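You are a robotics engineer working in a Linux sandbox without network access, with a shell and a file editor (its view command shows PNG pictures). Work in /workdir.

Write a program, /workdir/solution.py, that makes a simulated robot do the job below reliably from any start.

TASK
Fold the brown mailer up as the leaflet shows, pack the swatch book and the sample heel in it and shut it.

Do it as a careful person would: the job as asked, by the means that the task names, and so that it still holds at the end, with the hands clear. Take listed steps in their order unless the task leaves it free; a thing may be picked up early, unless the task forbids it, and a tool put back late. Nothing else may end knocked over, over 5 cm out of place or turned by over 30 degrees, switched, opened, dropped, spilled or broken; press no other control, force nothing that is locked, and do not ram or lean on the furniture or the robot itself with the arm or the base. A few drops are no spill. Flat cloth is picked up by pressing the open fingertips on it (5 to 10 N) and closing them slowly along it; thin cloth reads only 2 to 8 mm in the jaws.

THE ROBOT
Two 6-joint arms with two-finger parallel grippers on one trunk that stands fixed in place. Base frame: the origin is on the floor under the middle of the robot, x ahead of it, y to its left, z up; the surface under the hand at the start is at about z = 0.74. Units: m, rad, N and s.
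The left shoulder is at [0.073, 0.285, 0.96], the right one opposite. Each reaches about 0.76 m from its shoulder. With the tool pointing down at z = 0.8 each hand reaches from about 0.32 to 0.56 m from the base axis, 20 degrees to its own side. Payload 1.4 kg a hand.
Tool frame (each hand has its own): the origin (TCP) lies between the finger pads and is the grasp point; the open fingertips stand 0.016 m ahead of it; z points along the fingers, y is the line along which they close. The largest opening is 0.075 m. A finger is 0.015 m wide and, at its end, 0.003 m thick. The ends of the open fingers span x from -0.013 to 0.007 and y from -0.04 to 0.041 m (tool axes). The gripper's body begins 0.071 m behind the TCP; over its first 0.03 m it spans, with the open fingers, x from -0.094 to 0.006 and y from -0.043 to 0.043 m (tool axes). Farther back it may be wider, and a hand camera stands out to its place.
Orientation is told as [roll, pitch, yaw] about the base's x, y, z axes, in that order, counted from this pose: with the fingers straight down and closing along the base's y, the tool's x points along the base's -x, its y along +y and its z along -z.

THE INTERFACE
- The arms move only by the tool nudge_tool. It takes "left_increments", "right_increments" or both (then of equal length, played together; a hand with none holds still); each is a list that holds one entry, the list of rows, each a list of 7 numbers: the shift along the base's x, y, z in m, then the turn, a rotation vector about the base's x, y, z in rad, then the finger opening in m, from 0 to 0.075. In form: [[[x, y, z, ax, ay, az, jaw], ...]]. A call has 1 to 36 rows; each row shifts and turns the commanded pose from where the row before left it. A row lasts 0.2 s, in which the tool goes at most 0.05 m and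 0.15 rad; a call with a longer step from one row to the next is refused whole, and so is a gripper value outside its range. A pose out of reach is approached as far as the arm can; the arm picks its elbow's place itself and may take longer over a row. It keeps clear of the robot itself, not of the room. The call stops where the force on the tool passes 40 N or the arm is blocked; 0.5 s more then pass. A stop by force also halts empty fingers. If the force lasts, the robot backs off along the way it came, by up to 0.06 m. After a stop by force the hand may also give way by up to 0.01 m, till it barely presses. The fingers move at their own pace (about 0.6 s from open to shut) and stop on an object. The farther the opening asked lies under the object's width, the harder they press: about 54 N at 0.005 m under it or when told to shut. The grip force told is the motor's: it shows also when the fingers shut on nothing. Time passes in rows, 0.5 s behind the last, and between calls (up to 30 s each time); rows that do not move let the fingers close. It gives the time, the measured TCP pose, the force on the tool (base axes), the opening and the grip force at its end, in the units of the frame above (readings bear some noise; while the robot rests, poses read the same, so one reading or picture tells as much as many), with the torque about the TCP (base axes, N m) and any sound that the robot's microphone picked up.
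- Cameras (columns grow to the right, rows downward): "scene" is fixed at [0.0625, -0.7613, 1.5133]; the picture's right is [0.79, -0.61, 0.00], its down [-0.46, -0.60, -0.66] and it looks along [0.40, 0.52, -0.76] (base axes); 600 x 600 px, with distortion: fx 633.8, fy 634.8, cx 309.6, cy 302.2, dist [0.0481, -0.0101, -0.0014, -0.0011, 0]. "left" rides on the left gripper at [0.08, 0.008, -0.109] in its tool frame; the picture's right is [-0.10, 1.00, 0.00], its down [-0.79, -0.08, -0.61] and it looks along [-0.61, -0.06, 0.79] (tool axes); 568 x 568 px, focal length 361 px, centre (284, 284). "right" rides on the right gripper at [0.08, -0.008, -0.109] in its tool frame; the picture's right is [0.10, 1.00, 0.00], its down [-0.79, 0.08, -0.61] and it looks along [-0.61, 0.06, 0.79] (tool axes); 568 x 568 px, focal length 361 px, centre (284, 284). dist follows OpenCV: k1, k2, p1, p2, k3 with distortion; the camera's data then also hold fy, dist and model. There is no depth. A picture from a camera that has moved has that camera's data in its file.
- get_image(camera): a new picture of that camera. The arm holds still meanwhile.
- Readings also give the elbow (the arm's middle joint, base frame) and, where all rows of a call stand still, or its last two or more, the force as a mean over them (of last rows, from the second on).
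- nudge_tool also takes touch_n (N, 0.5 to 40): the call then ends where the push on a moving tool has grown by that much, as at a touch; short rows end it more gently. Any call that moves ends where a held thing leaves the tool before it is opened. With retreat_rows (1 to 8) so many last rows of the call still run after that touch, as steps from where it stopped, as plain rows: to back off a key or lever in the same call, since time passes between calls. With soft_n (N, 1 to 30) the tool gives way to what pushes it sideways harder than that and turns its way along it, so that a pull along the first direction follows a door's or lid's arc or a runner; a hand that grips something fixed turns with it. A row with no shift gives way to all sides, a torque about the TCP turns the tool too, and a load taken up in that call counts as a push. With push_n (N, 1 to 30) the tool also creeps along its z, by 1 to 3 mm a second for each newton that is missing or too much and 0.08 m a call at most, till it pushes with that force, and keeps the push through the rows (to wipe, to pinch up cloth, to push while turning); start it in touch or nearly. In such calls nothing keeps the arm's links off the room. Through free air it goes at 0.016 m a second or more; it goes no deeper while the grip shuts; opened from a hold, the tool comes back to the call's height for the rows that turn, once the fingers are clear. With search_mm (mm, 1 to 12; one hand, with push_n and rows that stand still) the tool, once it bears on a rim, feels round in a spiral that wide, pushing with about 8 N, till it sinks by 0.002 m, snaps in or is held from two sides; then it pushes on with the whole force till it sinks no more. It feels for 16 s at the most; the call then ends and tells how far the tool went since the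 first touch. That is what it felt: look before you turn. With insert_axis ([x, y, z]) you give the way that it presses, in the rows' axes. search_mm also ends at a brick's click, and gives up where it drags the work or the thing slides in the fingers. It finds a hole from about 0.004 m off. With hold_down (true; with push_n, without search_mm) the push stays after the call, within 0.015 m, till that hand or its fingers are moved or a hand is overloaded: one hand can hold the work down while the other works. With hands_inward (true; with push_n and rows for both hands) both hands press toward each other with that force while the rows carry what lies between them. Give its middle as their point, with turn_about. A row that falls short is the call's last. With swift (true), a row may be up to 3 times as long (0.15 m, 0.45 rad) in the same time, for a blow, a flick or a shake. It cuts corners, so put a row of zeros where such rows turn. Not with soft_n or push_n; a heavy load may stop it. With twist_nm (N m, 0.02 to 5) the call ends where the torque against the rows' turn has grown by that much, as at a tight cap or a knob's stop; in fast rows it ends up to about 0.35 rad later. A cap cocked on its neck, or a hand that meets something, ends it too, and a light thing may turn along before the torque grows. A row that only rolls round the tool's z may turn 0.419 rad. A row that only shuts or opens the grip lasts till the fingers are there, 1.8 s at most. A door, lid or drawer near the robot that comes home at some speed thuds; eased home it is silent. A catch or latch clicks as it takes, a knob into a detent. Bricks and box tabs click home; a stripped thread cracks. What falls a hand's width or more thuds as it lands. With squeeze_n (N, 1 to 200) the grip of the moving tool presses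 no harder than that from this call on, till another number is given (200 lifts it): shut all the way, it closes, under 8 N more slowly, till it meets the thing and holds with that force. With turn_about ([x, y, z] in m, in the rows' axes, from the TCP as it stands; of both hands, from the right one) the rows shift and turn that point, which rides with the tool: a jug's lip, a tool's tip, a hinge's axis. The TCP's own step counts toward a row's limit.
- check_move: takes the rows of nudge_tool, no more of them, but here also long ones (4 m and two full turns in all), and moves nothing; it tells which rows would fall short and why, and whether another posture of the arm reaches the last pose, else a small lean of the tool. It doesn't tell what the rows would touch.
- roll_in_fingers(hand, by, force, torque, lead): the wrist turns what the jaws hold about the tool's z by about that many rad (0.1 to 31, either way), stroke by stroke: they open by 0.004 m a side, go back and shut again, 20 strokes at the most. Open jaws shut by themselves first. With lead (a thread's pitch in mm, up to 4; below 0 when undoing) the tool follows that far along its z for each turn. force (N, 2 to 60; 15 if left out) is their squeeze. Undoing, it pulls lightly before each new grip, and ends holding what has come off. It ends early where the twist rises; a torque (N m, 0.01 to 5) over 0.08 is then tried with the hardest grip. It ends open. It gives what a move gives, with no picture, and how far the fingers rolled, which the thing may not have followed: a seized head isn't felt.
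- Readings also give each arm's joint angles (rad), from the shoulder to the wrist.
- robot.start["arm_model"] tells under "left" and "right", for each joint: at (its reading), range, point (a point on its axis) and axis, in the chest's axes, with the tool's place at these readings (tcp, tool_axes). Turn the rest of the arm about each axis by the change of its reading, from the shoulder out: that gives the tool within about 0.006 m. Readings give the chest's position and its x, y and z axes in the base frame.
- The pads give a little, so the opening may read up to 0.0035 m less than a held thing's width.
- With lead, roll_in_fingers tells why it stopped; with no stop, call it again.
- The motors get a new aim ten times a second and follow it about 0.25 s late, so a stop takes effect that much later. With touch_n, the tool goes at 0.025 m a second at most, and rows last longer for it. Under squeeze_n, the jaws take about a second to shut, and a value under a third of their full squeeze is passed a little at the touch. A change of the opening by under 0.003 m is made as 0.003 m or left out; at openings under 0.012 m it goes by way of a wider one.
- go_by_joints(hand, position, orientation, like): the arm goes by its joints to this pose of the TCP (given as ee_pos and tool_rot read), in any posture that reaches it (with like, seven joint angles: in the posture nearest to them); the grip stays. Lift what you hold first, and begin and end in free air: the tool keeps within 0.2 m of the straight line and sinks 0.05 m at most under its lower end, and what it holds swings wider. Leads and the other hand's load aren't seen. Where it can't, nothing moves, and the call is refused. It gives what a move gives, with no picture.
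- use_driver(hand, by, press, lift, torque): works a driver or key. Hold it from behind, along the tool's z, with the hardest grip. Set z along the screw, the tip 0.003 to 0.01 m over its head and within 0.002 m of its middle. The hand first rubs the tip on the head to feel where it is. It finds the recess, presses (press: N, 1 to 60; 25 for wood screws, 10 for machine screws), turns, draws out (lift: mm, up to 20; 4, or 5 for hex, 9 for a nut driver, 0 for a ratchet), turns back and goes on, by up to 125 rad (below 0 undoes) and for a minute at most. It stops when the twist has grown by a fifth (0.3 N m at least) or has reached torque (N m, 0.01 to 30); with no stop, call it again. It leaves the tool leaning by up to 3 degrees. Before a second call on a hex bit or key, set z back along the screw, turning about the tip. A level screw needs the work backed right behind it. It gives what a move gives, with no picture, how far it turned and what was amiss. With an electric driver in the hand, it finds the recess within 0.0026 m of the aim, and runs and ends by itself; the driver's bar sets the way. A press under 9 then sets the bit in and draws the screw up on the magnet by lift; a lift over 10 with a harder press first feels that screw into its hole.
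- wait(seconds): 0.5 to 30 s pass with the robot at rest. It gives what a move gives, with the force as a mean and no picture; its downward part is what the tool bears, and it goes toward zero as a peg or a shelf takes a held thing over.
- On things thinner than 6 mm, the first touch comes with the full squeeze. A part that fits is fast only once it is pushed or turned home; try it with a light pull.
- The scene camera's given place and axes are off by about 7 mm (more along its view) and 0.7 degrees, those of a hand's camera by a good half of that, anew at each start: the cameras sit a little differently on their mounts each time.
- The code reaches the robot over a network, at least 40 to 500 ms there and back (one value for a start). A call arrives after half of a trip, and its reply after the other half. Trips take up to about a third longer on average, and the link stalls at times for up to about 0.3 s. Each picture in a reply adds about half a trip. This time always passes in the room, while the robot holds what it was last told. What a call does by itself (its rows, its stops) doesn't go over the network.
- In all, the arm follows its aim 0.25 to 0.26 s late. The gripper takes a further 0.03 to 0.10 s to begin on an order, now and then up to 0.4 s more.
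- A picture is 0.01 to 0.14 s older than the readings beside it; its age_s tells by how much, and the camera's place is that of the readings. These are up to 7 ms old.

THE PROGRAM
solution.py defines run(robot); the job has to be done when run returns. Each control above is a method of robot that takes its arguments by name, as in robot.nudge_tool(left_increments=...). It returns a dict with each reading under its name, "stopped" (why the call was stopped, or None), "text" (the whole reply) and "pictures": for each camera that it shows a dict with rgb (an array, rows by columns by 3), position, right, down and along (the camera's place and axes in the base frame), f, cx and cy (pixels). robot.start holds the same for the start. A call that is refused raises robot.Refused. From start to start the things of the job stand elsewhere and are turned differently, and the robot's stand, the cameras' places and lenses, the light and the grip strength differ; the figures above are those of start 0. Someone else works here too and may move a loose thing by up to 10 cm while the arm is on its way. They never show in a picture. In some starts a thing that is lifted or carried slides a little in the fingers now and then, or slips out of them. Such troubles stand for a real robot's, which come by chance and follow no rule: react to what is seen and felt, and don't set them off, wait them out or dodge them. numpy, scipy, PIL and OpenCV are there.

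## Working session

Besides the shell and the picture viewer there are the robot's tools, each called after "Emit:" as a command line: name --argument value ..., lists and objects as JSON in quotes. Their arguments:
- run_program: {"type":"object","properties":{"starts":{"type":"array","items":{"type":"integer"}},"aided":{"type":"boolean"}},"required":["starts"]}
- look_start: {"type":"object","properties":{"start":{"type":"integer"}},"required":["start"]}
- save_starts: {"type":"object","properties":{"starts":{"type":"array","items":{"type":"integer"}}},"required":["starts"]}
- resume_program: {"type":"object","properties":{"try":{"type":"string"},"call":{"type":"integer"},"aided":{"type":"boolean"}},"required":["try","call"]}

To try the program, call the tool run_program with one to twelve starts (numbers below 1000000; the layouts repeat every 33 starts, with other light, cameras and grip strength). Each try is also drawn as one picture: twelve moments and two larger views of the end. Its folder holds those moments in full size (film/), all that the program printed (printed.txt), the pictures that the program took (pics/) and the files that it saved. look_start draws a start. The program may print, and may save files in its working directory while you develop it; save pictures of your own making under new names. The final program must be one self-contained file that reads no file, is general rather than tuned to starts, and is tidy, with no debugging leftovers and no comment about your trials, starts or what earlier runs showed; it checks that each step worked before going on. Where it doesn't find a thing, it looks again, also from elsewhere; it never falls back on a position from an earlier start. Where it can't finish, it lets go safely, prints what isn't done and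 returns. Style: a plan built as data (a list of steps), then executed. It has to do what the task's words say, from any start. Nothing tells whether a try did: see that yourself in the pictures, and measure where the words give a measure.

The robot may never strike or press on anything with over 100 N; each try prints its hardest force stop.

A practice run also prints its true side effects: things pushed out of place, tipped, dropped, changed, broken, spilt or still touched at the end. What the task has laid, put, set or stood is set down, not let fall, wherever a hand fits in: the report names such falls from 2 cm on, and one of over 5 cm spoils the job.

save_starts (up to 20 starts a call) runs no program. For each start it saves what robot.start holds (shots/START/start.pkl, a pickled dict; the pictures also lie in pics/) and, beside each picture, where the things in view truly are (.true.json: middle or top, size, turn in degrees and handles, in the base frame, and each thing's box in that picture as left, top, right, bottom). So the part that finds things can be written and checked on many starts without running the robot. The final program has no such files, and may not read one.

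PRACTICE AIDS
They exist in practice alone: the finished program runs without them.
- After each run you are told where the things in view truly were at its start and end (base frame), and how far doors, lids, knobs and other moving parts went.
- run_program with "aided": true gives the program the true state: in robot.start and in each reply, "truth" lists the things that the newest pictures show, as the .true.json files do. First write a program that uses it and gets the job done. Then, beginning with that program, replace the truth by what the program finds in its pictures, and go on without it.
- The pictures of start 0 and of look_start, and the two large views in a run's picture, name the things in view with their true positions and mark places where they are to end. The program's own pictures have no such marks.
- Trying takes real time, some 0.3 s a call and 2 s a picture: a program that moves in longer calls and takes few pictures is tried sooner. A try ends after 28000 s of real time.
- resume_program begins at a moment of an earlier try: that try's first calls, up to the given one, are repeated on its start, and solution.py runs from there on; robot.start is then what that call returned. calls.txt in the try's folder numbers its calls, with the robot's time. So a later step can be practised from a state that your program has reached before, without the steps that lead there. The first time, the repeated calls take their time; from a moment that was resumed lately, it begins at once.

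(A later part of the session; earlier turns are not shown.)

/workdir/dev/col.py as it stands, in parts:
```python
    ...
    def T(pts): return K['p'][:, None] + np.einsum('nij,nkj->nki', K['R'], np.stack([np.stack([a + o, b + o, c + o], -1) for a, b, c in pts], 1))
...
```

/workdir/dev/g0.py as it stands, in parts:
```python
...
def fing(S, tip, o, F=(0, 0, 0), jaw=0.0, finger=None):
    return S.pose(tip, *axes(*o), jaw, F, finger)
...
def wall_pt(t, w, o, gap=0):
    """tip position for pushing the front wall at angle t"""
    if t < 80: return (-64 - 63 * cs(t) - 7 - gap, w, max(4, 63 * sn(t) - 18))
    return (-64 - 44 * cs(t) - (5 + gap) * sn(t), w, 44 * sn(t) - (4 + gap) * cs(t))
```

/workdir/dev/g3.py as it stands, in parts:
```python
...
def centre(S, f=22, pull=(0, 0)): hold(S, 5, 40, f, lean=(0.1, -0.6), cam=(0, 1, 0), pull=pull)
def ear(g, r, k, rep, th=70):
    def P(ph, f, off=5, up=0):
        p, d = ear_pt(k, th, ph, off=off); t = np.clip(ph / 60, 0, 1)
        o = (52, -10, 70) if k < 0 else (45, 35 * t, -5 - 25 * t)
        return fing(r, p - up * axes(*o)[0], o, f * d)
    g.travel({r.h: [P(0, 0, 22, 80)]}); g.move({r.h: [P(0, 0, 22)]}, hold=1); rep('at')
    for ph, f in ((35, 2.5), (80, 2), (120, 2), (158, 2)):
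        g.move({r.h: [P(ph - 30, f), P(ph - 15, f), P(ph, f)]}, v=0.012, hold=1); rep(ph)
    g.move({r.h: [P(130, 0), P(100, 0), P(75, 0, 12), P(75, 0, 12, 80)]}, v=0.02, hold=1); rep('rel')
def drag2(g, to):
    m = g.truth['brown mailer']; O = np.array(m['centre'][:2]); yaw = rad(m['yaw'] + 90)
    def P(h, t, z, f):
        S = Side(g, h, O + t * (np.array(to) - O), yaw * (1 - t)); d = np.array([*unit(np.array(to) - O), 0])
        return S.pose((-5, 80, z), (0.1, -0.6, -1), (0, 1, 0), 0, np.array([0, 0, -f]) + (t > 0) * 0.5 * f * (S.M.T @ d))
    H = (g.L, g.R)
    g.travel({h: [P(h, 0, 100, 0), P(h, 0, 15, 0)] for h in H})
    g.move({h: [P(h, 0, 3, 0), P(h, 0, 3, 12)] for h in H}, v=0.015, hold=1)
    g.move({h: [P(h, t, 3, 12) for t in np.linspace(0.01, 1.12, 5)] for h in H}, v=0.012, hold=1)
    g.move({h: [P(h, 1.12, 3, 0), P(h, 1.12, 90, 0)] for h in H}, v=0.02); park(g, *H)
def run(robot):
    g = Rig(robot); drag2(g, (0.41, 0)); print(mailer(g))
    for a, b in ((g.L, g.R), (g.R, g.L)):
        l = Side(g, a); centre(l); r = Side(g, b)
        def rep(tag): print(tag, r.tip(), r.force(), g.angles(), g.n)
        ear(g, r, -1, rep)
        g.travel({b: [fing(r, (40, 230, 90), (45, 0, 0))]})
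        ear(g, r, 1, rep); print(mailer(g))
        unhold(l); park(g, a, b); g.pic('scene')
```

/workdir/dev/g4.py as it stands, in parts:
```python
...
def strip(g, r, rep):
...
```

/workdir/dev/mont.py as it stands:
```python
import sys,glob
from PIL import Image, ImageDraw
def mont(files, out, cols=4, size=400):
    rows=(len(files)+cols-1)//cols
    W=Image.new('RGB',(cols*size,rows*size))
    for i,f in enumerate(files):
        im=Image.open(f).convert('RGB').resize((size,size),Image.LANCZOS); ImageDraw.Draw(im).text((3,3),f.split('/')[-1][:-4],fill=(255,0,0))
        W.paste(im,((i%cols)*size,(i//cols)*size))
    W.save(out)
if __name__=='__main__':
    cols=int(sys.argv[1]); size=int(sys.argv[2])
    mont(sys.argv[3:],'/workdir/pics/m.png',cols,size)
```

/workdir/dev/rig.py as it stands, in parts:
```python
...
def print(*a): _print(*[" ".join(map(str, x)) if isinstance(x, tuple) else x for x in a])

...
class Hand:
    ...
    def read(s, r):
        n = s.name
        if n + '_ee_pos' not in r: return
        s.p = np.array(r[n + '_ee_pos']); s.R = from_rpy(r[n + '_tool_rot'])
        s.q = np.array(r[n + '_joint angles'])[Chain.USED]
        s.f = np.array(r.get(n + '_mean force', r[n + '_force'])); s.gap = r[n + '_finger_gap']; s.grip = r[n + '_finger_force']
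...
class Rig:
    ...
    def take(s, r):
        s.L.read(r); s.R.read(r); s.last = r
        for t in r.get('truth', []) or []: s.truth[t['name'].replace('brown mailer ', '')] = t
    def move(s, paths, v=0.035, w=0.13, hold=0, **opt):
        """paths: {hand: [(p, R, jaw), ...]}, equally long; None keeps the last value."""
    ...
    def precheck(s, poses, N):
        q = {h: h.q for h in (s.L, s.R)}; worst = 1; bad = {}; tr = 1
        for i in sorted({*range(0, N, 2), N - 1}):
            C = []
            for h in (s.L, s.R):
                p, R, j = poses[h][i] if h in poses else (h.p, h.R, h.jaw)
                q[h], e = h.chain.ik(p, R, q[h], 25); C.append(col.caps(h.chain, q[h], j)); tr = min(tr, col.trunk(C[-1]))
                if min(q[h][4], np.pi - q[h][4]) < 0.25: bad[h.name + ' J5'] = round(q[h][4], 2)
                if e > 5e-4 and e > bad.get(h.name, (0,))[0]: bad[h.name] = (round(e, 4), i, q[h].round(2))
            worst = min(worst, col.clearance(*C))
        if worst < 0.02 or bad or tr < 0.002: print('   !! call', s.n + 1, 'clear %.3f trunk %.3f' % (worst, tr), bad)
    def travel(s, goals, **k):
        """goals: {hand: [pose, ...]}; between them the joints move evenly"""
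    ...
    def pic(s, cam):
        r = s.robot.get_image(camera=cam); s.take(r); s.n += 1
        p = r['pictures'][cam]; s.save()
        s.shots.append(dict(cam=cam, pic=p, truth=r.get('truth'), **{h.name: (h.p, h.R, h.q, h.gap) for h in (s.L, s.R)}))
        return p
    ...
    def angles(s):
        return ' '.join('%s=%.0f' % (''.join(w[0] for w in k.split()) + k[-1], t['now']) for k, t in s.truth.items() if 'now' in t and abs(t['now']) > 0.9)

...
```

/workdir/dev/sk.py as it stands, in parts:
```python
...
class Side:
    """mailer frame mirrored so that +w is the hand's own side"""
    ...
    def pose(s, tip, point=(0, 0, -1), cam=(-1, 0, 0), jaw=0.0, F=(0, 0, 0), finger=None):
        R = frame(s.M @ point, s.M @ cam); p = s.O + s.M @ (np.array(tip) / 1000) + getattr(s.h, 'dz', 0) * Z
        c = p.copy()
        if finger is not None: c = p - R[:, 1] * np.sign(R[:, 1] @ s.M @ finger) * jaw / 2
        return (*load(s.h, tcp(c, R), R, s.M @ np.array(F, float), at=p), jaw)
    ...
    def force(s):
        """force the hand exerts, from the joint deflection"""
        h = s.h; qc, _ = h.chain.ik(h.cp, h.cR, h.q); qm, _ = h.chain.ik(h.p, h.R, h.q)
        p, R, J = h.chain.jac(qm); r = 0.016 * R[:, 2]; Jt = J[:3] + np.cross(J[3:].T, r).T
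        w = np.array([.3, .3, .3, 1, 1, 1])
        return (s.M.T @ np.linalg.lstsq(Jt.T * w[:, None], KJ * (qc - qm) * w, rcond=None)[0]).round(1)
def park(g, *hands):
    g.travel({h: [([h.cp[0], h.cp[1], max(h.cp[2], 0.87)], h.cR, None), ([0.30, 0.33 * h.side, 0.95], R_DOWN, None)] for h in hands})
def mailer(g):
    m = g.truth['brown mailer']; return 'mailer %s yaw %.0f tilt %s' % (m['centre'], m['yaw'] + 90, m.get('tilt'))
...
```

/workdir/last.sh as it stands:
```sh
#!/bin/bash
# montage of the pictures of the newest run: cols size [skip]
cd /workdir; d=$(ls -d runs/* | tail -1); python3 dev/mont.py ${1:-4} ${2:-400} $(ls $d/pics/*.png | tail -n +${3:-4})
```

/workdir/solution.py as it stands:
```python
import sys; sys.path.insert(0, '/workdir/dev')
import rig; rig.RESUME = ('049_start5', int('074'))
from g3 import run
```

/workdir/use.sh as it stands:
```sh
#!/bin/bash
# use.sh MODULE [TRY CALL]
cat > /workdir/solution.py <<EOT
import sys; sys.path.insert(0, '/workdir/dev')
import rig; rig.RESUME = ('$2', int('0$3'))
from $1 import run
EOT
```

View /workdir/pics/m.png

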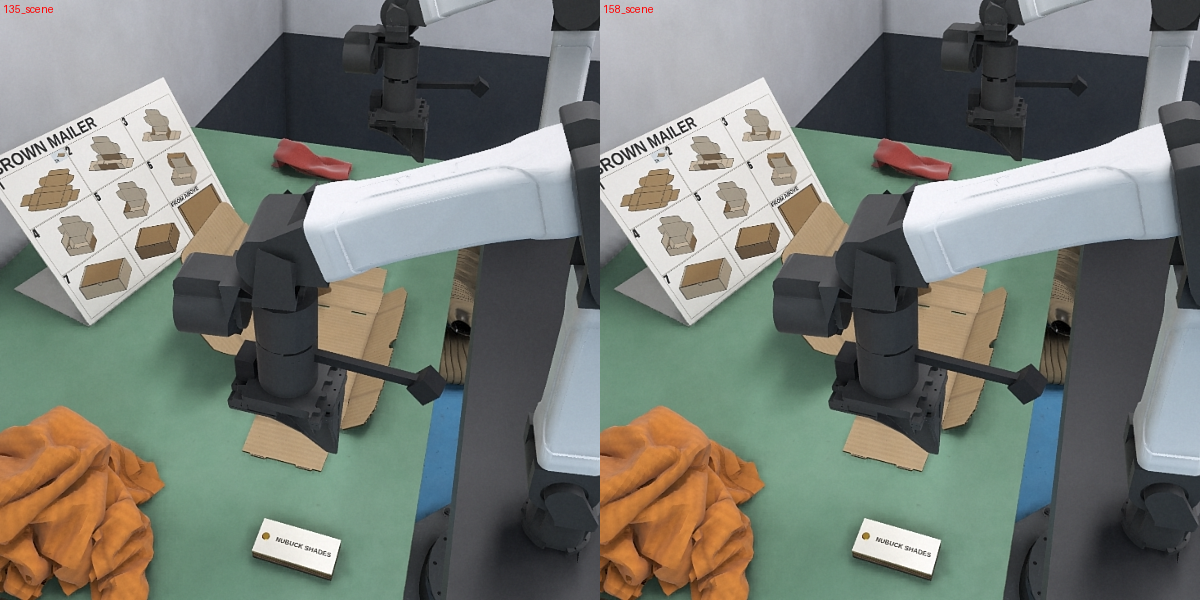

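```bash
cd /workdir
python3 - <<'EOF'
s = open('dev/g3.py').read()
a = s.index("def drag2"); b = s.index("def run(")
s = s[:a] + '''def drag2(g, to):
    H = (g.L, g.R); S = {h: Side(g, h) for h in H}; T = {h: Side(g, h, to, 0) for h in H}
    P = lambda s, u, z: s.pose((u, 75, z), (0.35, -0.5, -1), (0, 1, 0))
    g.travel({h: [P(S[h], 20, 110)] for h in H}); g.move({h: [P(S[h], 30, 12)] for h in H})
    g.move({h: [P(S[h], 50, 9), P(T[h], 56, 9)] for h in H}, v=0.012, hold=1)
    g.move({h: [P(T[h], 30, 12), P(T[h], 10, 110)] for h in H}); park(g, *H)
''' + s[b:]
s = s.replace("g.travel({r.h: [P(0, 0, 22, 80)]}); g.move({r.h: [P(0, 0, 22)]}, hold=1); rep('at')",
 "o = 45 if k < 0 else 22; g.travel({r.h: [P(0, 0, o, 90)]}); g.move({r.h: [P(0, 0, o, 12), P(0, 0, 22)]}, hold=1); rep('at')")
s = s.replace("o = (52, -10, 70) if k < 0", "o = (48, -5, 75) if k < 0").replace("(158, 2)", "(150, 2)").replace("P(130, 0), P(100, 0)", "P(125, 0), P(100, 0)")
s = s.replace("    g = Rig(robot); drag2", "    g = Rig(robot); g.pic('left'); drag2")
s = s.replace("l = Side(g, a); centre(l); r = Side(g, b)", "l = Side(g, a); centre(l); r = Side(g, b); g.pic(b.name)")
open('dev/g3.py', 'w').write(s)
s = open('dev/rig.py').read()
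s = s.replace("if worst < 0.02 or", "if worst < 0.0005 or")
s = s.replace("""return ' '.join('%s=%.0f' % (''.join(w[0] for w in k.split()) + k[-1], t['now']) for k, t in s.truth.items() if 'now' in t and abs(t['now']) > 0.9)""",
"""return ' '.join('%s=%.0f' % (''.join(w[0] for w in k.split()), t['now']) + '?' * (k not in s.fresh) for k, t in sorted(s.truth.items()) if 'now' in t and abs(t['now']) > 2.5)""")
s = s.replace("""        for t in r.get('truth', []) or []:""", """        s.fresh = [t['name'].replace('brown mailer ', '') for t in r.get('truth', []) or []]
        for t in r.get('truth', []) or []:""")
open('dev/rig.py', 'w').write(s)
EOF
cd dev; python3 fake.py g3 5 0.41 -0.009 3 | grep -E '!!|IK'; cd ..; ./use.sh g3 049_start5 74
```

```text
   !! call 2 clear -0.000 trunk 0.046 {}
   !! call 4 clear -0.000 trunk 0.082 {}
   !! call 10 clear 0.144 trunk -0.000 {}
   !! call 31 clear 0.133 trunk -0.001 {}
```

Emit:
resume_program --try "049_start5" --call 74 --aided true

```text
start 5: the program ran to its end; ended at 285 s after 48 calls; force stops 0; side effects: none; picture: runs/051_start5/film.png
truly, at the start (base frame, m): brown mailer middle [0.395, -0.087, 0.741], turned -88.0 degrees; swatch book middle [0.324, 0.266, 0.748], turned 124.0 degrees; brown mailer inside top [0.399, -0.087, 0.743], turned -88.0 degrees; sample heel middle [0.369, -0.461, 0.748], turned 30.0 degrees; brown mailer left front ear middle [0.297, 0.039, 0.741], turned to -0.0 degrees (shut 90.0, open 0.0); brown mailer left wall top middle [0.39, 0.083, 0.741], turned to 0.0 degrees (shut 90.0, open 0.0); brown mailer left outer wall middle [0.391, 0.048, 0.741], turned to 0.0 degrees (shut 90.0, open 0.0); brown mailer left inner wall middle [0.389, 0.117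, 0.741], turned to 0.0 degrees (shut 90.0, open 0.0); brown mailer right front ear middle [0.305, -0.218, 0.741], turned to -0.0 degrees (shut 90.0, open 0.0); brown mailer left back ear middle [0.485, 0.045, 0.741], turned to 0.0 degrees (shut 90.0, open 0.0); brown mailer right outer wall middle [0.4, -0.222, 0.741], turned to 0.0 degrees (shut 90.0, open 0.0); brown mailer right wall top middle [0.401, -0.257, 0.741], turned to 0.0 degrees (shut 90.0, open 0.0); brown mailer right inner wall middle [0.402, -0.291, 0.741], turned to 0.0 degrees (shut 90.0, open 0.0); brown mailer front wall middle [0.3, -0.09, 0.741], turned to 0.0 degrees (shut 90.0, open 0.0); brown mailer right back ear middle [0.494, -0.212, 0.741], turned to 0.0 degrees (shut 90.0, open 0.0); brown mailer back wall middle [0.491, -0.084, 0.741], turned to -0.0 degrees (shut 90.0, open 0.0)
truly, at the end (base frame, m): brown mailer middle [0.405, -0.004, 0.741], turned -89.0 degrees; swatch book middle [0.335, 0.349, 0.748], turned 179.0 degrees; brown mailer inside top [0.409, -0.004, 0.743], turned -89.0 degrees; sample heel middle [0.369, -0.461, 0.748], turned 30.0 degrees; brown mailer right inner wall middle [0.407, -0.208, 0.742], turned to 0.0 degrees (shut 90.0, open 0.0); brown mailer left inner wall middle [0.403, 0.2, 0.742], turned to 0.2 degrees (shut 90.0, open 0.0); brown mailer right front ear middle [0.355, -0.112, 0.78], turned to 73.6 degrees (shut 90.0, open 0.0); brown mailer right wall top middle [0.407, -0.174, 0.742], turned to 0.2 degrees (shut 90.0, open 0.0); brown mailer left wall top middle [0.404, 0.166, 0.742], turned to -0.2 degrees (shut 90.0, open 0.0); brown mailer left front ear middle [0.353, 0.102, 0.781], turned to 77.1 degrees (shut 90.0, open 0.0); brown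 mailer right outer wall middle [0.406, -0.139, 0.742], turned to 0.0 degrees (shut 90.0, open 0.0); brown mailer left outer wall middle [0.404, 0.131, 0.742], turned to 0.0 degrees (shut 90.0, open 0.0); brown mailer right back ear middle [0.462, -0.111, 0.782], turned to 75.1 degrees (shut 90.0, open 0.0); brown mailer right lid wing middle [0.529, -0.117, 0.854], turned to 15.8 degrees (shut 90.0, open 0.0); brown mailer left back ear middle [0.46, 0.103, 0.782], turned to 76.4 degrees (shut 90.0, open 0.0); brown mailer left lid wing middle [0.532, 0.113, 0.851], turned to 0.0 degrees (shut 90.0, open 0.0)
truly, parts that move: brown mailer left front ear turns from 90 (shut) to 0 (open) degrees: -0 at the start, -1 to 149.7 on the way, 77.1 at the end; brown mailer left wall top turns from 90 (shut) to 0 (open) degrees: 0 at the start, -0.2 to 0 on the way, -0.2 at the end; brown mailer left outer wall turns from 90 (shut) to 0 (open) degrees: 0 at the start, 0 to 0.1 on the way, 0 at the end; brown mailer left inner wall turns from 90 (shut) to 0 (open) degrees: 0 at the start, 0 to 0.2 on the way, 0.2 at the end; brown mailer right front ear turns from 90 (shut) to 0 (open) degrees: -0 at the start, -1 to 143.6 on the way, 73.6 at the end; brown mailer left back ear turns from 90 (shut) to 0 (open) degrees: 0 at the start, -0.8 to 149.1 on the way, 76.4 at the end; brown mailer right outer wall turns from 90 (shut) to 0 (open) degrees: 0 at the start, 0 to 0 on the way, 0 at the end; brown mailer right wall top turns from 90 (shut) to 0 (open) degrees: 0 at the start, 0 to 0.2 on the way, 0.2 at the end
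mailer [0.404, -0.005, 0.741] yaw 0 tilt 0
   !! call 84 clear 0.108 trunk -0.001 {}
at [-92.7 138.9  10.6] [ 0.5 -1.4 -2. ] bw=62 fw=76 rfe=8 rlw=16? 85
35 [-56.1 134.   22.5] [ 2.2 -1.5  0.8] bw=62 fw=94 rfe=28 rlw=16? 86
80 [-58.1 131.4  23.5] [ 3.1 -8.  -3.7] bw=62 fw=94 rfe=29 rlw=16? 87
120 [-41.2  86.5  26.7] [-0.7 -1.8  0.5] bw=62 fw=68 rfe=110 rlw=16? 88
   !! call 89 clear 0.000 trunk 0.062 {}
150 [-55.6  70.8  22.2] [-0.8 -1.1 -0.1] bw=62 fw=63 rfe=144 rlw=16? 89
rel [-36.3 174.4  84.5] [0.1 0.6 2. ] bw=62 fw=63 rfe=74 rlw=16? 90
at [ 91.2 139.9  12.6] [-0.  -1.2 -0.8] bw=62 fw=63 rfe=74? rlw=16 93
35 [ 46.7 129.7  21.3] [-1.2 -0.2  1. ] bw=69 fw=63 rbe=46 rfe=74 rlw=16 94
80 [ 33.8 108.5  27.5] [-1.1 -0.   1.5] bw=69 fw=63 rbe=81 rfe=74 rlw=16 95
120 [40.9 82.9 32.3] [-0.2 -0.5  0.2] bw=64 fw=63 rbe=118 rfe=74 rlw=16 96
   !! call 97 clear 0.000 trunk 0.085 {}
150 [53.1 70.4 27.5] [ 1.  -1.3 -0.8] bw=58 fw=63 rbe=146 rfe=74 rlw=16 97
   !! call 98 clear 0.000 trunk 0.075 {}
rel [  6.2 166.8  82.5] [-1.1  1.4  1.7] bw=58 fw=63 rbe=75 rfe=74 rlw=16 98
mailer [0.405, -0.004, 0.741] yaw 1 tilt 0
   !! call 105 clear 0.108 trunk -0.000 {}
at [-101.1  141.5   14.1] [ 1.8 -4.7 -7.6] bw=58 fw=67 lfe=4 rbe=75 rfe=74 rlw=16 106
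35 [-46.1 131.4  28.3] [ 1.4 -2.1 -1.2] bw=58 fw=92 lfe=42 rbe=75 rfe=74 rlw=16? 107
80 [-37.4 107.5  32.7] [ 0.8 -1.7 -0.9] bw=58 fw=87 lfe=81 rbe=75 rfe=74 rlw=16? 108
120 [-37.6  81.8  32.6] [-0.5 -1.7 -1.6] bw=58 fw=68 lfe=119 rbe=75 rfe=74 rlw=16? 109
   !! call 110 clear 0.000 trunk 0.056 {}
150 [-53.8  68.2  25.1] [-0.8 -0.8 -0.9] bw=58 fw=65 lfe=150 rbe=75 rfe=74 rlw=16? 110
rel [-34.6 174.1  85.7] [-0.   0.4  1.4] bw=58 fw=65 lfe=77 rbe=75 rfe=74 rlw=16? 111
at [ 94.5 138.9  12.6] [-0.3 -0.9 -0.7] bw=58 fw=65 lbe=3 lfe=77? rbe=75 rfe=74 rlw=16? 114
35 [ 47.1 130.7  20.6] [-1.2 -0.5  1.3] bw=69 fw=65 lbe=45 lfe=77 rbe=75 rfe=74 rlw=16? 115
80 [ 33.8 108.9  29.9] [-0.1 -1.4  0.2] bw=68 fw=65 lbe=84 lfe=77 rbe=75 rfe=74 rlw=16? 116
120 [38.6 84.5 34.4] [ 1.9 -3.4 -2.4] bw=65 fw=65 lbe=119 lfe=77 rbe=75 rfe=74 rlw=16? 117
   !! call 118 clear 0.000 trunk 0.083 {}
150 [53.7 70.5 31.1] [ 2.  -2.9 -2.4] bw=59 fw=65 lbe=149 lfe=77 rbe=75 rfe=74 rlw=16? 118
rel [  7.6 167.1  85.1] [-0.5  0.5  0.6] bw=59 fw=65 lbe=76 lfe=77 rbe=75 rfe=74 rlw=16? 119
mailer [0.405, -0.004, 0.741] yaw 1 tilt 0
```

```bash
cd /workdir
cat >> dev/g4.py <<'EOF'
def run(robot):
    g = Rig(robot); l = Side(g, g.R); centre(l, 24, (0, -4)); r = Side(g, g.L); g.pic('left')
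    def rep(tag): print(tag, r.tip(), r.force(), g.angles(), g.n)
    strip(g, r, rep); print(mailer(g)); g.pic('scene'); g.pic('right')
EOF
cd dev; python3 fake.py g4 5 0.405 -0.004 1 | grep -E '!!|IK'; cd ..; ./use.sh g4 051_start5 122
```

```text
   !! call 1 clear 0.000 trunk 0.052 {}
```

Emit:
resume_program --try "051_start5" --call 122 --aided true

```text
start 5: the program ran to its end; ended at 339 s after 29 calls; force stops 0; side effects: mailer is still touched; mailer left inner is still touched; picture: runs/052_start5/film.png
truly, at the start (base frame, m): brown mailer middle [0.395, -0.087, 0.741], turned -88.0 degrees; swatch book middle [0.324, 0.266, 0.748], turned 124.0 degrees; brown mailer inside top [0.399, -0.087, 0.743], turned -88.0 degrees; sample heel middle [0.369, -0.461, 0.748], turned 30.0 degrees; brown mailer left front ear middle [0.297, 0.039, 0.741], turned to -0.0 degrees (shut 90.0, open 0.0); brown mailer left wall top middle [0.39, 0.083, 0.741], turned to 0.0 degrees (shut 90.0, open 0.0); brown mailer left outer wall middle [0.391, 0.048, 0.741], turned to 0.0 degrees (shut 90.0, open 0.0); brown mailer left inner wall middle [0.389, 0.117, 0.741], turned to 0.0 degrees (shut 90.0, open 0.0); brown mailer right front ear middle [0.305, -0.218, 0.741], turned to -0.0 degrees (shut 90.0, open 0.0); brown mailer left back ear middle [0.485, 0.045, 0.741], turned to 0.0 degrees (shut 90.0, open 0.0); brown mailer right outer wall middle [0.4, -0.222, 0.741], turned to 0.0 degrees (shut 90.0, open 0.0); brown mailer right wall top middle [0.401, -0.257, 0.741], turned to 0.0 degrees (shut 90.0, open 0.0); brown mailer right inner wall middle [0.402, -0.291, 0.741], turned to 0.0 degrees (shut 90.0, open 0.0); brown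 mailer front wall middle [0.3, -0.09, 0.741], turned to 0.0 degrees (shut 90.0, open 0.0); brown mailer right back ear middle [0.494, -0.212, 0.741], turned to 0.0 degrees (shut 90.0, open 0.0); brown mailer back wall middle [0.491, -0.084, 0.741], turned to -0.0 degrees (shut 90.0, open 0.0)
truly, at the end (base frame, m): brown mailer middle [0.405, -0.004, 0.741], turned -89.0 degrees; swatch book middle [0.335, 0.349, 0.748], turned 179.0 degrees; sample heel middle [0.369, -0.461, 0.748], turned 30.0 degrees; brown mailer left inner wall middle [0.404, 0.078, 0.832], turned to 38.9 degrees (shut 90.0, open 0.0); brown mailer left wall top middle [0.404, 0.101, 0.808], turned to 10.1 degrees (shut 90.0, open 0.0); brown mailer right back ear middle [0.464, -0.11, 0.782], turned to 75.1 degrees (shut 90.0, open 0.0); brown mailer left front ear middle [0.348, 0.096, 0.782], turned to 89.9 degrees (shut 90.0, open 0.0); brown mailer right outer wall middle [0.406, -0.139, 0.742], turned to 0.0 degrees (shut 90.0, open 0.0); brown mailer left outer wall middle [0.404, 0.101, 0.773], turned to 88.2 degrees (shut 90.0, open 0.0); brown mailer right front ear middle [0.349, -0.112, 0.782], turned to 73.6 degrees (shut 90.0, open 0.0); brown mailer back wall middle [0.487, -0.003, 0.768], turned to 56.7 degrees (shut 90.0, open 0.0); brown mailer left back ear middle [0.461, 0.097, 0.783], turned to 90.2 degrees (shut 90.0, open 0.0); brown mailer front wall middle [0.324, -0.004, 0.768], turned to 57.3 degrees (shut 90.0, open 0.0); brown mailer right inner wall middle [0.407, -0.208, 0.742], turned to 0.0 degrees (shut 90.0, open 0.0); brown mailer right lid wing middle [0.534, -0.117, 0.851], turned to 15.8 degrees (shut 90.0, open 0.0); brown mailer left lid wing middle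 [0.538, 0.113, 0.848], turned to 0.0 degrees (shut 90.0, open 0.0)
truly, parts that move: brown mailer left front ear turns from 90 (shut) to 0 (open) degrees: -0 at the start, -1 to 149.7 on the way, 89.9 at the end; brown mailer left wall top turns from 90 (shut) to 0 (open) degrees: 0 at the start, -0.2 to 23.2 on the way, 10.1 at the end; brown mailer left outer wall turns from 90 (shut) to 0 (open) degrees: 0 at the start, 0 to 111 on the way, 88.2 at the end; brown mailer left inner wall turns from 90 (shut) to 0 (open) degrees: 0 at the start, 0 to 69.1 on the way, 38.9 at the end; brown mailer right front ear turns from 90 (shut) to 0 (open) degrees: -0 at the start, -1 to 143.6 on the way, 73.6 at the end; brown mailer left back ear turns from 90 (shut) to 0 (open) degrees: 0 at the start, -0.8 to 149.1 on the way, 90.2 at the end; brown mailer right outer wall turns from 90 (shut) to 0 (open) degrees: 0 at the start, 0 to 0 on the way, 0 at the end; brown mailer right wall top turns from 90 (shut) to 0 (open) degrees: 0 at the start, 0 to 0.2 on the way, 0.2 at the end
slid [ -0.2 229.    0.7] [  0.2 -10.   -2.5] bw=59 fw=65 lbe=76 lfe=77 rbe=75 rfe=74 rlw=16 132
lifted [ -0.5 210.8  44.7] [-0.  -9.4 -3.2] bw=59 fw=65 lbe=76 lfe=77 liw=30 lwt=15 rbe=75 rfe=74 rlw=16 133
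under [-24.3 186.2  16.4] [ 0.1 -1.8  0.3] bw=59 fw=65 lbe=76 lfe=77 liw=22 low=10 lwt=10 rbe=75 rfe=74 rlw=16 136
30 [-24.3 174.4  49.6] [-0.4 -0.1  1.7] bw=59 fw=65 lbe=76 lfe=77 liw=16 low=29 lwt=7 rbe=75 rfe=74 rlw=16 137
60 [-24.1 144.1  80.6] [ 0.  -2.5 -0.3] bw=59 fw=65 lbe=76 lfe=77 liw=16 low=58 lwt=7 rbe=75 rfe=74 rlw=16 138
90 [-25.4 100.2  88.1] [ 0.1 -1.9 -0.7] bw=59 fw=65 lbe=90 lfe=90 liw=16 low=90 lwt=6 rbe=75 rfe=74 rlw=16 139
35 [-24.4  93.3  77.9] [-0.1 -0.6 -1.8] bw=59 fw=65 lbe=102 lfe=104 liw=20 low=96 lwt=9 rbe=75 rfe=74 rlw=16 140
65 [-24.2  84.8  71.3] [-0.  -1.6 -4.1] bw=59 fw=64 lbe=112 lfe=120 liw=29 low=101 lwt=18 rbe=75 rfe=74 rlw=16 141
95 [-24.1  81.5  72.7] [ 0.5 -2.  -9.8] bw=60 fw=62 lbe=114 lfe=121 liw=49 low=102 lwt=11 rbe=75 rfe=74 rlw=16 142
   !! call 143 clear 0.000 trunk 0.012 {}
120 [-24.3  78.   76.1] [  0.9  -0.6 -13.6] bw=60 fw=61 lbe=113 lfe=118 liw=56 low=102 lwt=8 rbe=75 rfe=74 rlw=16 143
   !! call 145 clear 0.000 trunk 0.014 {}
down [-24.3  77.4  71.6] [  1.2  -1.3 -18.7] bw=60 fw=60 lbe=116 lfe=120 liw=66 low=103 lwt=8 rbe=75 rfe=74 rlw=16? 145
   !! call 146 clear 0.000 trunk 0.014 {}
25 [-23.3  72.1  70.1] [  1.7   0.4 -18. ] bw=60 fw=60 lbe=117 lfe=118 liw=69 low=103 lwt=9 rbe=75 rfe=74 rlw=16 146
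shut [-21.9  77.1  69.8] [  1.7   0.6 -17.9] bw=60 fw=60 lbe=131 lfe=129 liw=55 low=106 lwt=17 rbe=75 rfe=74 rlw=16? 147
0.0 {}
   !! call 148 clear 0.000 trunk 0.014 {}
open [-22.6  76.3  64.5] [  1.3   0.3 -15. ] bw=59 fw=58 lbe=146 lfe=146 liw=58 low=111 lwt=23 rbe=75 rfe=74 rlw=16 148
up [-27.6  94.1  96.3] [0.4 0.1 1.4] bw=57 fw=57 lbe=90 lfe=90 liw=39 low=88 lwt=10 rbe=75 rfe=74 rlw=16 149
mailer [0.405, -0.004, 0.741] yaw 1 tilt 0
```

```bash
cd /workdir && ./last.sh 2 500 1; ls runs/052_start5/pics
```

```text
162_scene.json
162_scene.png
165_left.json
165_left.png
186_scene.json
186_scene.png
192_scene.json
192_scene.png
193_right.json
193_right.png
```

View /workdir/pics/m.png

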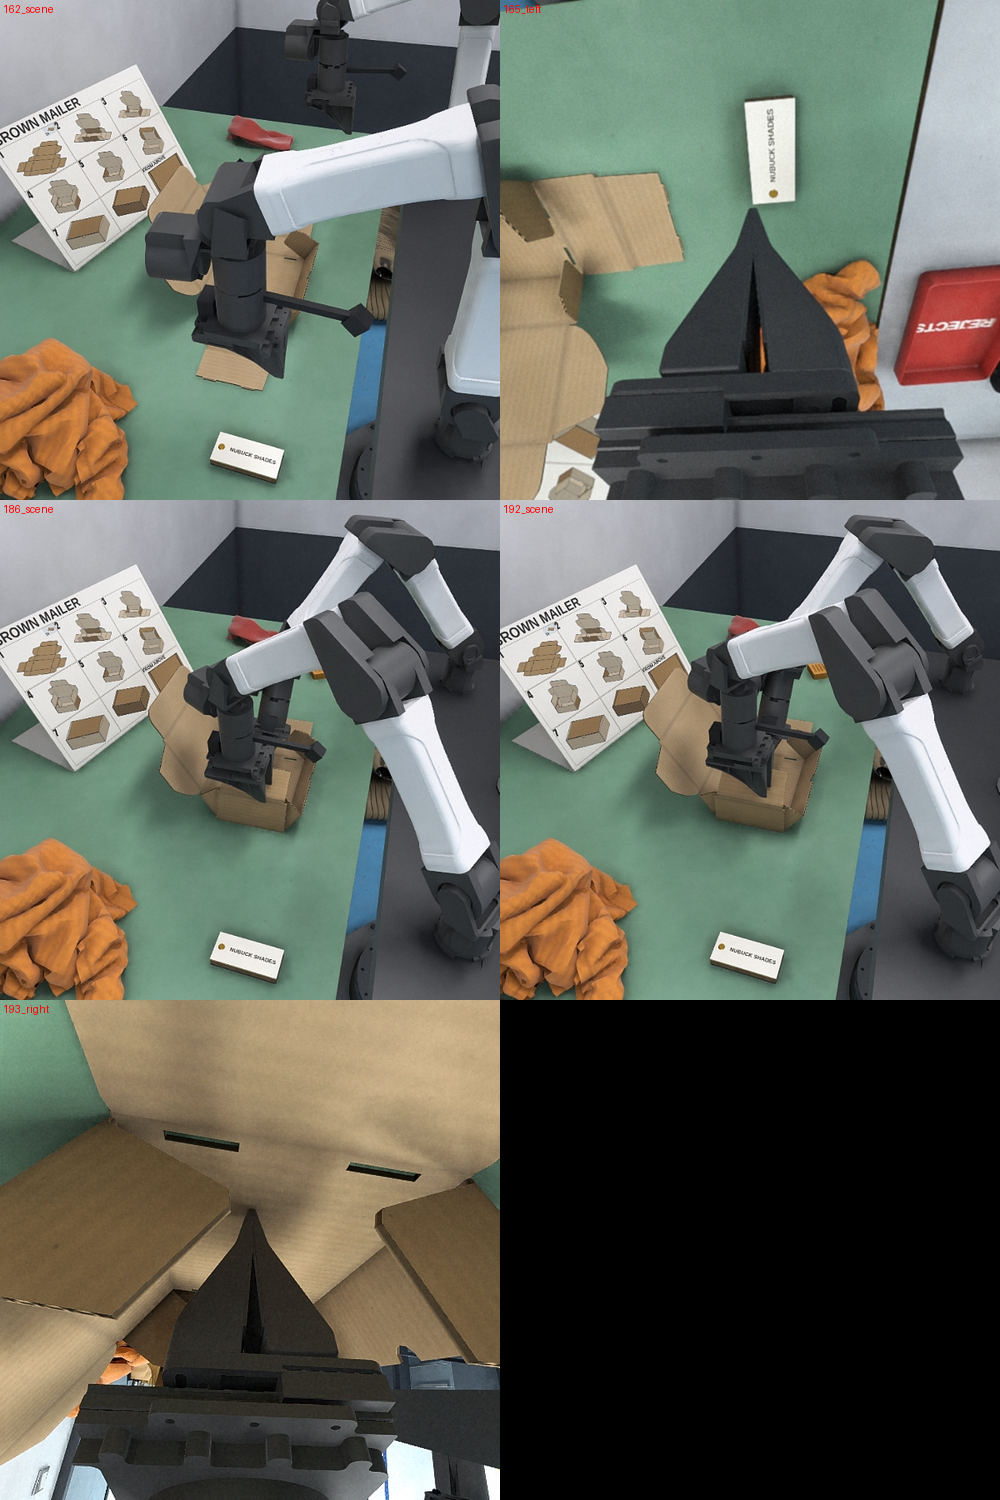

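```bash
cd /workdir
cat > dev/g5.py <<'EOF'
from g4 import *
def run(robot):
    g = Rig(robot); r = Side(g, g.R); g.pic('right')
    def rep(tag): print(tag, r.tip(), r.force(), g.angles(), g.R.f, g.n)
    def P(t, f, o=(58, -8, 80)): return fing(r, wall_pt(t, 52, o), o, (0.7 * f * sn(t), 0, f * cs(t)))
    for t, f in ((145, 10), (152, 13), (160, 16), (168, 19), (176, 23)):
        g.move({g.R: [P(t, f)]}, v=0.008, hold=2); rep(t)
    g.pic('right')
    g.move({g.R: [P(165, 3), P(140, 1), P(120, 1), P(95, 0), P(82, 0), fing(r, (-105, 100, 100), (58, -8, 80))]}, v=0.015, hold=1); rep('rel')
EOF
./use.sh g5 049_start5 64
```

```text
(no output)
```

Emit:
resume_program --try "049_start5" --call 64 --aided true

```text
start 5: the program ran to its end; ended at 155 s after 8 calls; force stops 0; side effects: mailer is still touched; picture: runs/053_start5/film.png
truly, at the start (base frame, m): brown mailer middle [0.395, -0.087, 0.741], turned -88.0 degrees; swatch book middle [0.324, 0.266, 0.748], turned 124.0 degrees; brown mailer inside top [0.399, -0.087, 0.743], turned -88.0 degrees; sample heel middle [0.369, -0.461, 0.748], turned 30.0 degrees; brown mailer left front ear middle [0.297, 0.039, 0.741], turned to -0.0 degrees (shut 90.0, open 0.0); brown mailer left wall top middle [0.39, 0.083, 0.741], turned to 0.0 degrees (shut 90.0, open 0.0); brown mailer left outer wall middle [0.391, 0.048, 0.741], turned to 0.0 degrees (shut 90.0, open 0.0); brown mailer left inner wall middle [0.389, 0.117, 0.741], turned to 0.0 degrees (shut 90.0, open 0.0); brown mailer right front ear middle [0.305, -0.218, 0.741], turned to -0.0 degrees (shut 90.0, open 0.0); brown mailer left back ear middle [0.485, 0.045, 0.741], turned to 0.0 degrees (shut 90.0, open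 0.0); brown mailer right outer wall middle [0.4, -0.222, 0.741], turned to 0.0 degrees (shut 90.0, open 0.0); brown mailer right wall top middle [0.401, -0.257, 0.741], turned to 0.0 degrees (shut 90.0, open 0.0); brown mailer right inner wall middle [0.402, -0.291, 0.741], turned to 0.0 degrees (shut 90.0, open 0.0); brown mailer front wall middle [0.3, -0.09, 0.741], turned to 0.0 degrees (shut 90.0, open 0.0); brown mailer right back ear middle [0.494, -0.212, 0.741], turned to 0.0 degrees (shut 90.0, open 0.0); brown mailer back wall middle [0.491, -0.084, 0.741], turned to -0.0 degrees (shut 90.0, open 0.0)
truly, at the end (base frame, m): brown mailer middle [0.378, -0.008, 0.741], turned -87.0 degrees; swatch book middle [0.335, 0.349, 0.748], turned 179.0 degrees; brown mailer inside top [0.382, -0.008, 0.743], turned -87.0 degrees; sample heel middle [0.369, -0.461, 0.748], turned 30.0 degrees; brown mailer back wall middle [0.469, -0.003, 0.758], turned to 31.9 degrees (shut 90.0, open 0.0); brown mailer right front ear middle [0.316, -0.141, 0.771], turned to -2.6 degrees (shut 90.0, open 0.0); brown mailer front wall middle [0.31, -0.012, 0.772], turned to 82.1 degrees (shut 90.0, open 0.0); brown mailer left outer wall middle [0.371, 0.126, 0.742], turned to 0.1 degrees (shut 90.0, open 0.0); brown mailer left back ear middle [0.46, 0.125, 0.758], turned to 1.3 degrees (shut 90.0, open 0.0); brown mailer left front ear middle [0.301, 0.116, 0.771], turned to -5.2 degrees (shut 90.0, open 0.0); brown mailer left wall top middle [0.369, 0.161, 0.742], turned to 0.1 degrees (shut 90.0, open 0.0); brown mailer lid middle [0.548, 0.001, 0.808], turned to 0.4 degrees (shut 90.0, open 0.0); brown mailer right outer wall middle [0.386, -0.143, 0.742], turned to 0.1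 degrees (shut 90.0, open 0.0); brown mailer right wall top middle [0.388, -0.178, 0.742], turned to -0.0 degrees (shut 90.0, open 0.0); brown mailer right back ear middle [0.475, -0.132, 0.757], turned to 0.0 degrees (shut 90.0, open 0.0); brown mailer left lid wing middle [0.543, 0.117, 0.809], turned to 0.1 degrees (shut 90.0, open 0.0)
truly, parts that move: brown mailer left front ear turns from 90 (shut) to 0 (open) degrees: -0 at the start, -18 to 1.3 on the way, -5.2 at the end; brown mailer left wall top turns from 90 (shut) to 0 (open) degrees: 0 at the start, 0 to 0.1 on the way, 0.1 at the end; brown mailer left outer wall turns from 90 (shut) to 0 (open) degrees: 0 at the start, 0 to 3.1 on the way, 0.1 at the end; brown mailer left inner wall turns from 90 (shut) to 0 (open) degrees: 0 at the start, 0 to 0 on the way, 0 at the end; brown mailer right front ear turns from 90 (shut) to 0 (open) degrees: -0 at the start, -18 to -0 on the way, -2.6 at the end; brown mailer left back ear turns from 90 (shut) to 0 (open) degrees: 0 at the start, 0 to 1.3 on the way, 1.3 at the end; brown mailer right outer wall turns from 90 (shut) to 0 (open) degrees: 0 at the start, 0 to 0.1 on the way, 0.1 at the end; brown mailer right wall top turns from 90 (shut) to 0 (open) degrees: 0 at the start, 0 to 0 on the way, -0 at the end
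   !! call 66 clear -0.000 trunk 0.023 {}
145 [-36.5  50.6  28.8] [ 4.7  0.4 -8.6] bw=32 fw=139 lfe=-9 rfe=-9 rlw=16? [-2.9   0.29  8.33] 66
   !! call 67 clear -0.000 trunk 0.023 {}
152 [-36.   51.   26.3] [  5.4  -0.2 -13.4] bw=32 fw=141 lfe=-14 rfe=-14 rlw=16? [-4.59  0.39 11.6 ] 67
   !! call 68 clear -0.000 trunk 0.023 {}
160 [-43.4  53.6  18.5] [  5.5  -0.1 -16.8] bw=32 fw=143 lfe=-18 rfe=-18 rlw=16? [-6.48  0.96 15.45] 68
   !! call 69 clear 0.000 trunk 0.023 {}
168 [-68.   65.9  -3.1] [  5.4   1.6 -14.2] bw=32 fw=128 lfe=-5 rlw=16? [-4.61  0.64 16.64] 69
176 [-69.3  65.4  -4.2] [  3.3   1.  -21.4] bw=32 fw=128 lfe=-5 rlw=16? [-1.92  1.3  20.76] 70
   !! call 72 clear -0.000 trunk 0.015 {}
rel [-105.3   99.6   98.6] [-0.2  0.5  1.4] bw=32 fw=82 lfe=-5 rfe=-3 rlw=16? [ 1.7  1.8 -0.7] 72
```

```bash
cd /workdir && cat > dev/g5.py <<'EOF'
from g4 import *
def run(robot):
    g = Rig(robot); r = Side(g, g.R)
    def rep(tag): print(tag, r.tip(), r.force(), g.angles(), g.last['clock'], g.n)
    def P(t, f, o=(48, -8, 70), gap=0): return fing(r, wall_pt(t, 48, o, gap), o, (f * sn(t), 0, f * cs(t)))
    def rel(): g.move({g.R: [P(120, 1), P(95, 0), P(82, 0), P(82, 0, gap=30)]}, v=0.015, hold=1); rep('rel')
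    def push(f=8): g.move({g.R: [P(82, 0), P(100, 3), P(120, 5), P(142, f)]}, v=0.015, hold=1); rep('push')
    def wait(s): g.take(robot.wait(seconds=s)); g.n += 1; rep('wait')
    rel(); wait(10); push(); rel(); push(); rel(); push(); wait(10); rel(); push(); wait(30); rel(); wait(30); push(14); rel(); push(18); rel()
EOF
```

```text
(no output)
```

Emit:
resume_program --try "049_start5" --call 64 --aided true

```text
start 5: the program ran to its end; ended at 260 s after 17 calls; force stops 0; side effects: mailer is still touched; picture: runs/054_start5/film.png
truly, at the start (base frame, m): brown mailer middle [0.395, -0.087, 0.741], turned -88.0 degrees; swatch book middle [0.324, 0.266, 0.748], turned 124.0 degrees; brown mailer inside top [0.399, -0.087, 0.743], turned -88.0 degrees; sample heel middle [0.369, -0.461, 0.748], turned 30.0 degrees; brown mailer left front ear middle [0.297, 0.039, 0.741], turned to -0.0 degrees (shut 90.0, open 0.0); brown mailer left wall top middle [0.39, 0.083, 0.741], turned to 0.0 degrees (shut 90.0, open 0.0); brown mailer left outer wall middle [0.391, 0.048, 0.741], turned to 0.0 degrees (shut 90.0, open 0.0); brown mailer left inner wall middle [0.389, 0.117, 0.741], turned to 0.0 degrees (shut 90.0, open 0.0); brown mailer right front ear middle [0.305, -0.218, 0.741], turned to -0.0 degrees (shut 90.0, open 0.0); brown mailer left back ear middle [0.485, 0.045, 0.741], turned to 0.0 degrees (shut 90.0, open 0.0); brown mailer right outer wall middle [0.4, -0.222, 0.741], turned to 0.0 degrees (shut 90.0, open 0.0); brown mailer right wall top middle [0.401, -0.257, 0.741], turned to 0.0 degrees (shut 90.0, open 0.0); brown mailer right inner wall middle [0.402, -0.291, 0.741], turned to 0.0 degrees (shut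 90.0, open 0.0); brown mailer front wall middle [0.3, -0.09, 0.741], turned to 0.0 degrees (shut 90.0, open 0.0); brown mailer right back ear middle [0.494, -0.212, 0.741], turned to 0.0 degrees (shut 90.0, open 0.0); brown mailer back wall middle [0.491, -0.084, 0.741], turned to -0.0 degrees (shut 90.0, open 0.0)
truly, at the end (base frame, m): brown mailer middle [0.378, -0.009, 0.741], turned -87.0 degrees; swatch book middle [0.335, 0.349, 0.748], turned 179.0 degrees; brown mailer inside top [0.382, -0.008, 0.743], turned -87.0 degrees; brown mailer back wall middle [0.468, -0.004, 0.758], turned to 32.4 degrees (shut 90.0, open 0.0); brown mailer right front ear middle [0.313, -0.14, 0.771], turned to -8.1 degrees (shut 90.0, open 0.0); brown mailer front wall middle [0.311, -0.012, 0.773], turned to 84.8 degrees (shut 90.0, open 0.0); brown mailer left outer wall middle [0.371, 0.126, 0.741], turned to 0.0 degrees (shut 90.0, open 0.0); brown mailer left back ear middle [0.46, 0.124, 0.758], turned to 1.3 degrees (shut 90.0, open 0.0); brown mailer right outer wall middle [0.384, -0.144, 0.742], turned to 0.0 degrees (shut 90.0, open 0.0); brown mailer left front ear middle [0.301, 0.116, 0.771], turned to -8.1 degrees (shut 90.0, open 0.0); brown mailer right wall top middle [0.386, -0.178, 0.742], turned to -0.0 degrees (shut 90.0, open 0.0); brown mailer left wall top middle [0.369, 0.161, 0.742], turned to 0.1 degrees (shut 90.0, open 0.0); brown mailer lid middle [0.547, 0.0, 0.809], turned to 0.5 degrees (shut 90.0, open 0.0); brown mailer right back ear middle [0.473, -0.133, 0.758], turned to 0.0 degrees (shut 90.0, open 0.0); brown mailer left lid wing middle [0.542, 0.115, 0.81], turned to 0.0 degrees (shut 90.0, open 0.0); brown mailer right inner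 wall middle [0.388, -0.213, 0.742], turned to -0.0 degrees (shut 90.0, open 0.0)
truly, parts that move: brown mailer left front ear turns from 90 (shut) to 0 (open) degrees: -0 at the start, -22.5 to -0 on the way, -8.1 at the end; brown mailer left wall top turns from 90 (shut) to 0 (open) degrees: 0 at the start, 0 to 0.1 on the way, 0.1 at the end; brown mailer left outer wall turns from 90 (shut) to 0 (open) degrees: 0 at the start, 0 to 0 on the way, 0 at the end; brown mailer left inner wall turns from 90 (shut) to 0 (open) degrees: 0 at the start, 0 to 0 on the way, 0 at the end; brown mailer right front ear turns from 90 (shut) to 0 (open) degrees: -0 at the start, -22.5 to -0 on the way, -8.1 at the end; brown mailer left back ear turns from 90 (shut) to 0 (open) degrees: 0 at the start, 0 to 1.3 on the way, 1.3 at the end; brown mailer right outer wall turns from 90 (shut) to 0 (open) degrees: 0 at the start, 0 to 0 on the way, 0 at the end; brown mailer right wall top turns from 90 (shut) to 0 (open) degrees: 0 at the start, 0 to 0 on the way, -0 at the end
   !! call 65 clear 0.000 trunk 0.015 {}
rel [-106.1   47.7   36.6] [0.1 1.4 2. ] bw=32 fw=71 rlw=16? 144.0 65
wait [-106.    47.8   36.7] [0.1 1.2 1.8] bw=32 fw=71 rlw=16? 154.7 66
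   !! call 67 clear -0.000 trunk 0.019 {}
push [-35.1  50.7  30.7] [ 5.3 -1.3 -7.5] bw=32 fw=138 lfe=-5 rfe=-5 rlw=16? 157.4 67
   !! call 68 clear 0.000 trunk 0.015 {}
rel [-105.5   49.2   36.9] [0.1 0.3 0.9] bw=32 fw=75 rlw=16? 159.8 68
   !! call 69 clear -0.000 trunk 0.019 {}
push [-34.4  50.   31.5] [ 5.1 -1.1 -7.5] bw=32 fw=138 lfe=-6 rfe=-6 rlw=16? 162.5 69
   !! call 70 clear 0.000 trunk 0.015 {}
rel [-103.8   48.1   37.5] [-0.2  0.8  1.2] bw=32 fw=78 rlw=16? 165.0 70
   !! call 71 clear -0.000 trunk 0.019 {}
push [-34.3  49.1  31.4] [ 5.3 -1.  -7.4] bw=32 fw=138 lfe=-6 rfe=-6 rlw=16? 167.9 71
wait [-34.3  49.1  31.5] [ 5.3 -1.  -7.5] bw=32 fw=138 lfe=-6 rfe=-6 rlw=16? 178.6 72
   !! call 73 clear 0.000 trunk 0.015 {}
rel [-104.6   47.7   37.2] [-0.   1.   1.5] bw=32 fw=82 rlw=16? 181.0 73
   !! call 74 clear -0.000 trunk 0.019 {}
push [-33.5  49.7  31.4] [ 5.1 -0.9 -7.4] bw=32 fw=139 lfe=-7 rfe=-7 rlw=16? 183.7 74
wait [-33.4  49.6  31.5] [ 5.1 -0.9 -7.4] bw=32 fw=139 lfe=-8 rfe=-8 rlw=16? 214.4 75
   !! call 76 clear 0.000 trunk 0.015 {}
rel [-104.3   48.2   37.3] [-0.1  0.7  1.2] bw=32 fw=82 rlw=16? 216.8 76
wait [-104.5   48.1   37.2] [-0.   0.7  1.2] bw=32 fw=82 rlw=16? 247.5 77
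   !! call 78 clear -0.000 trunk 0.019 {}
push [-29.1  50.7  29.2] [  8.2  -0.7 -10.9] bw=32 fw=143 lfe=-16 rfe=-16 rlw=16? 250.4 78
   !! call 79 clear 0.000 trunk 0.015 {}
rel [-104.1   47.3   37. ] [-0.1  1.2  1.8] bw=32 fw=84 lfe=-4 rfe=-4 rlw=16? 253.3 79
   !! call 80 clear -0.000 trunk 0.019 {}
push [-27.   50.8  28.2] [ 10.3  -0.4 -13.2] bw=32 fw=145 lfe=-22 rfe=-22 rlw=16? 256.4 80
   !! call 81 clear -0.000 trunk 0.015 {}
rel [-103.3   47.9   36.6] [-0.2  1.1  1.9] bw=32 fw=85 lfe=-8 rfe=-8 rlw=16? 259.5 81
```

```bash
cd /workdir
cat > dev/g5.py <<'EOF'
from g4 import *
def run(robot):
    g = Rig(robot); r = Side(g, g.R)
    def rep(tag): print(tag, r.tip(), r.force(), g.angles(), mailer(g)[8:-7], g.n)
    def P(t, f, o=(52, -8, 75), gap=0): return fing(r, wall_pt(t, 48, o, gap), o, (f * sn(t), 0, f * cs(t)))
    def rel(): g.move({g.R: [P(135, 3), P(120, 1), P(100, 0), P(85, 0), P(82, 0, gap=30)]}, v=0.015, hold=1); rep('rel')
    def wait(s): g.take(robot.wait(seconds=s)); g.n += 1; rep('wait')
    for t, f in ((145, 16), (148, 20), (152, 23), (158, 25), (166, 25)):
        g.move({g.R: [P(t, f)]}, v=0.01, hold=3); rep(t)
    wait(8); rel()
EOF
```

```text
(no output)
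```

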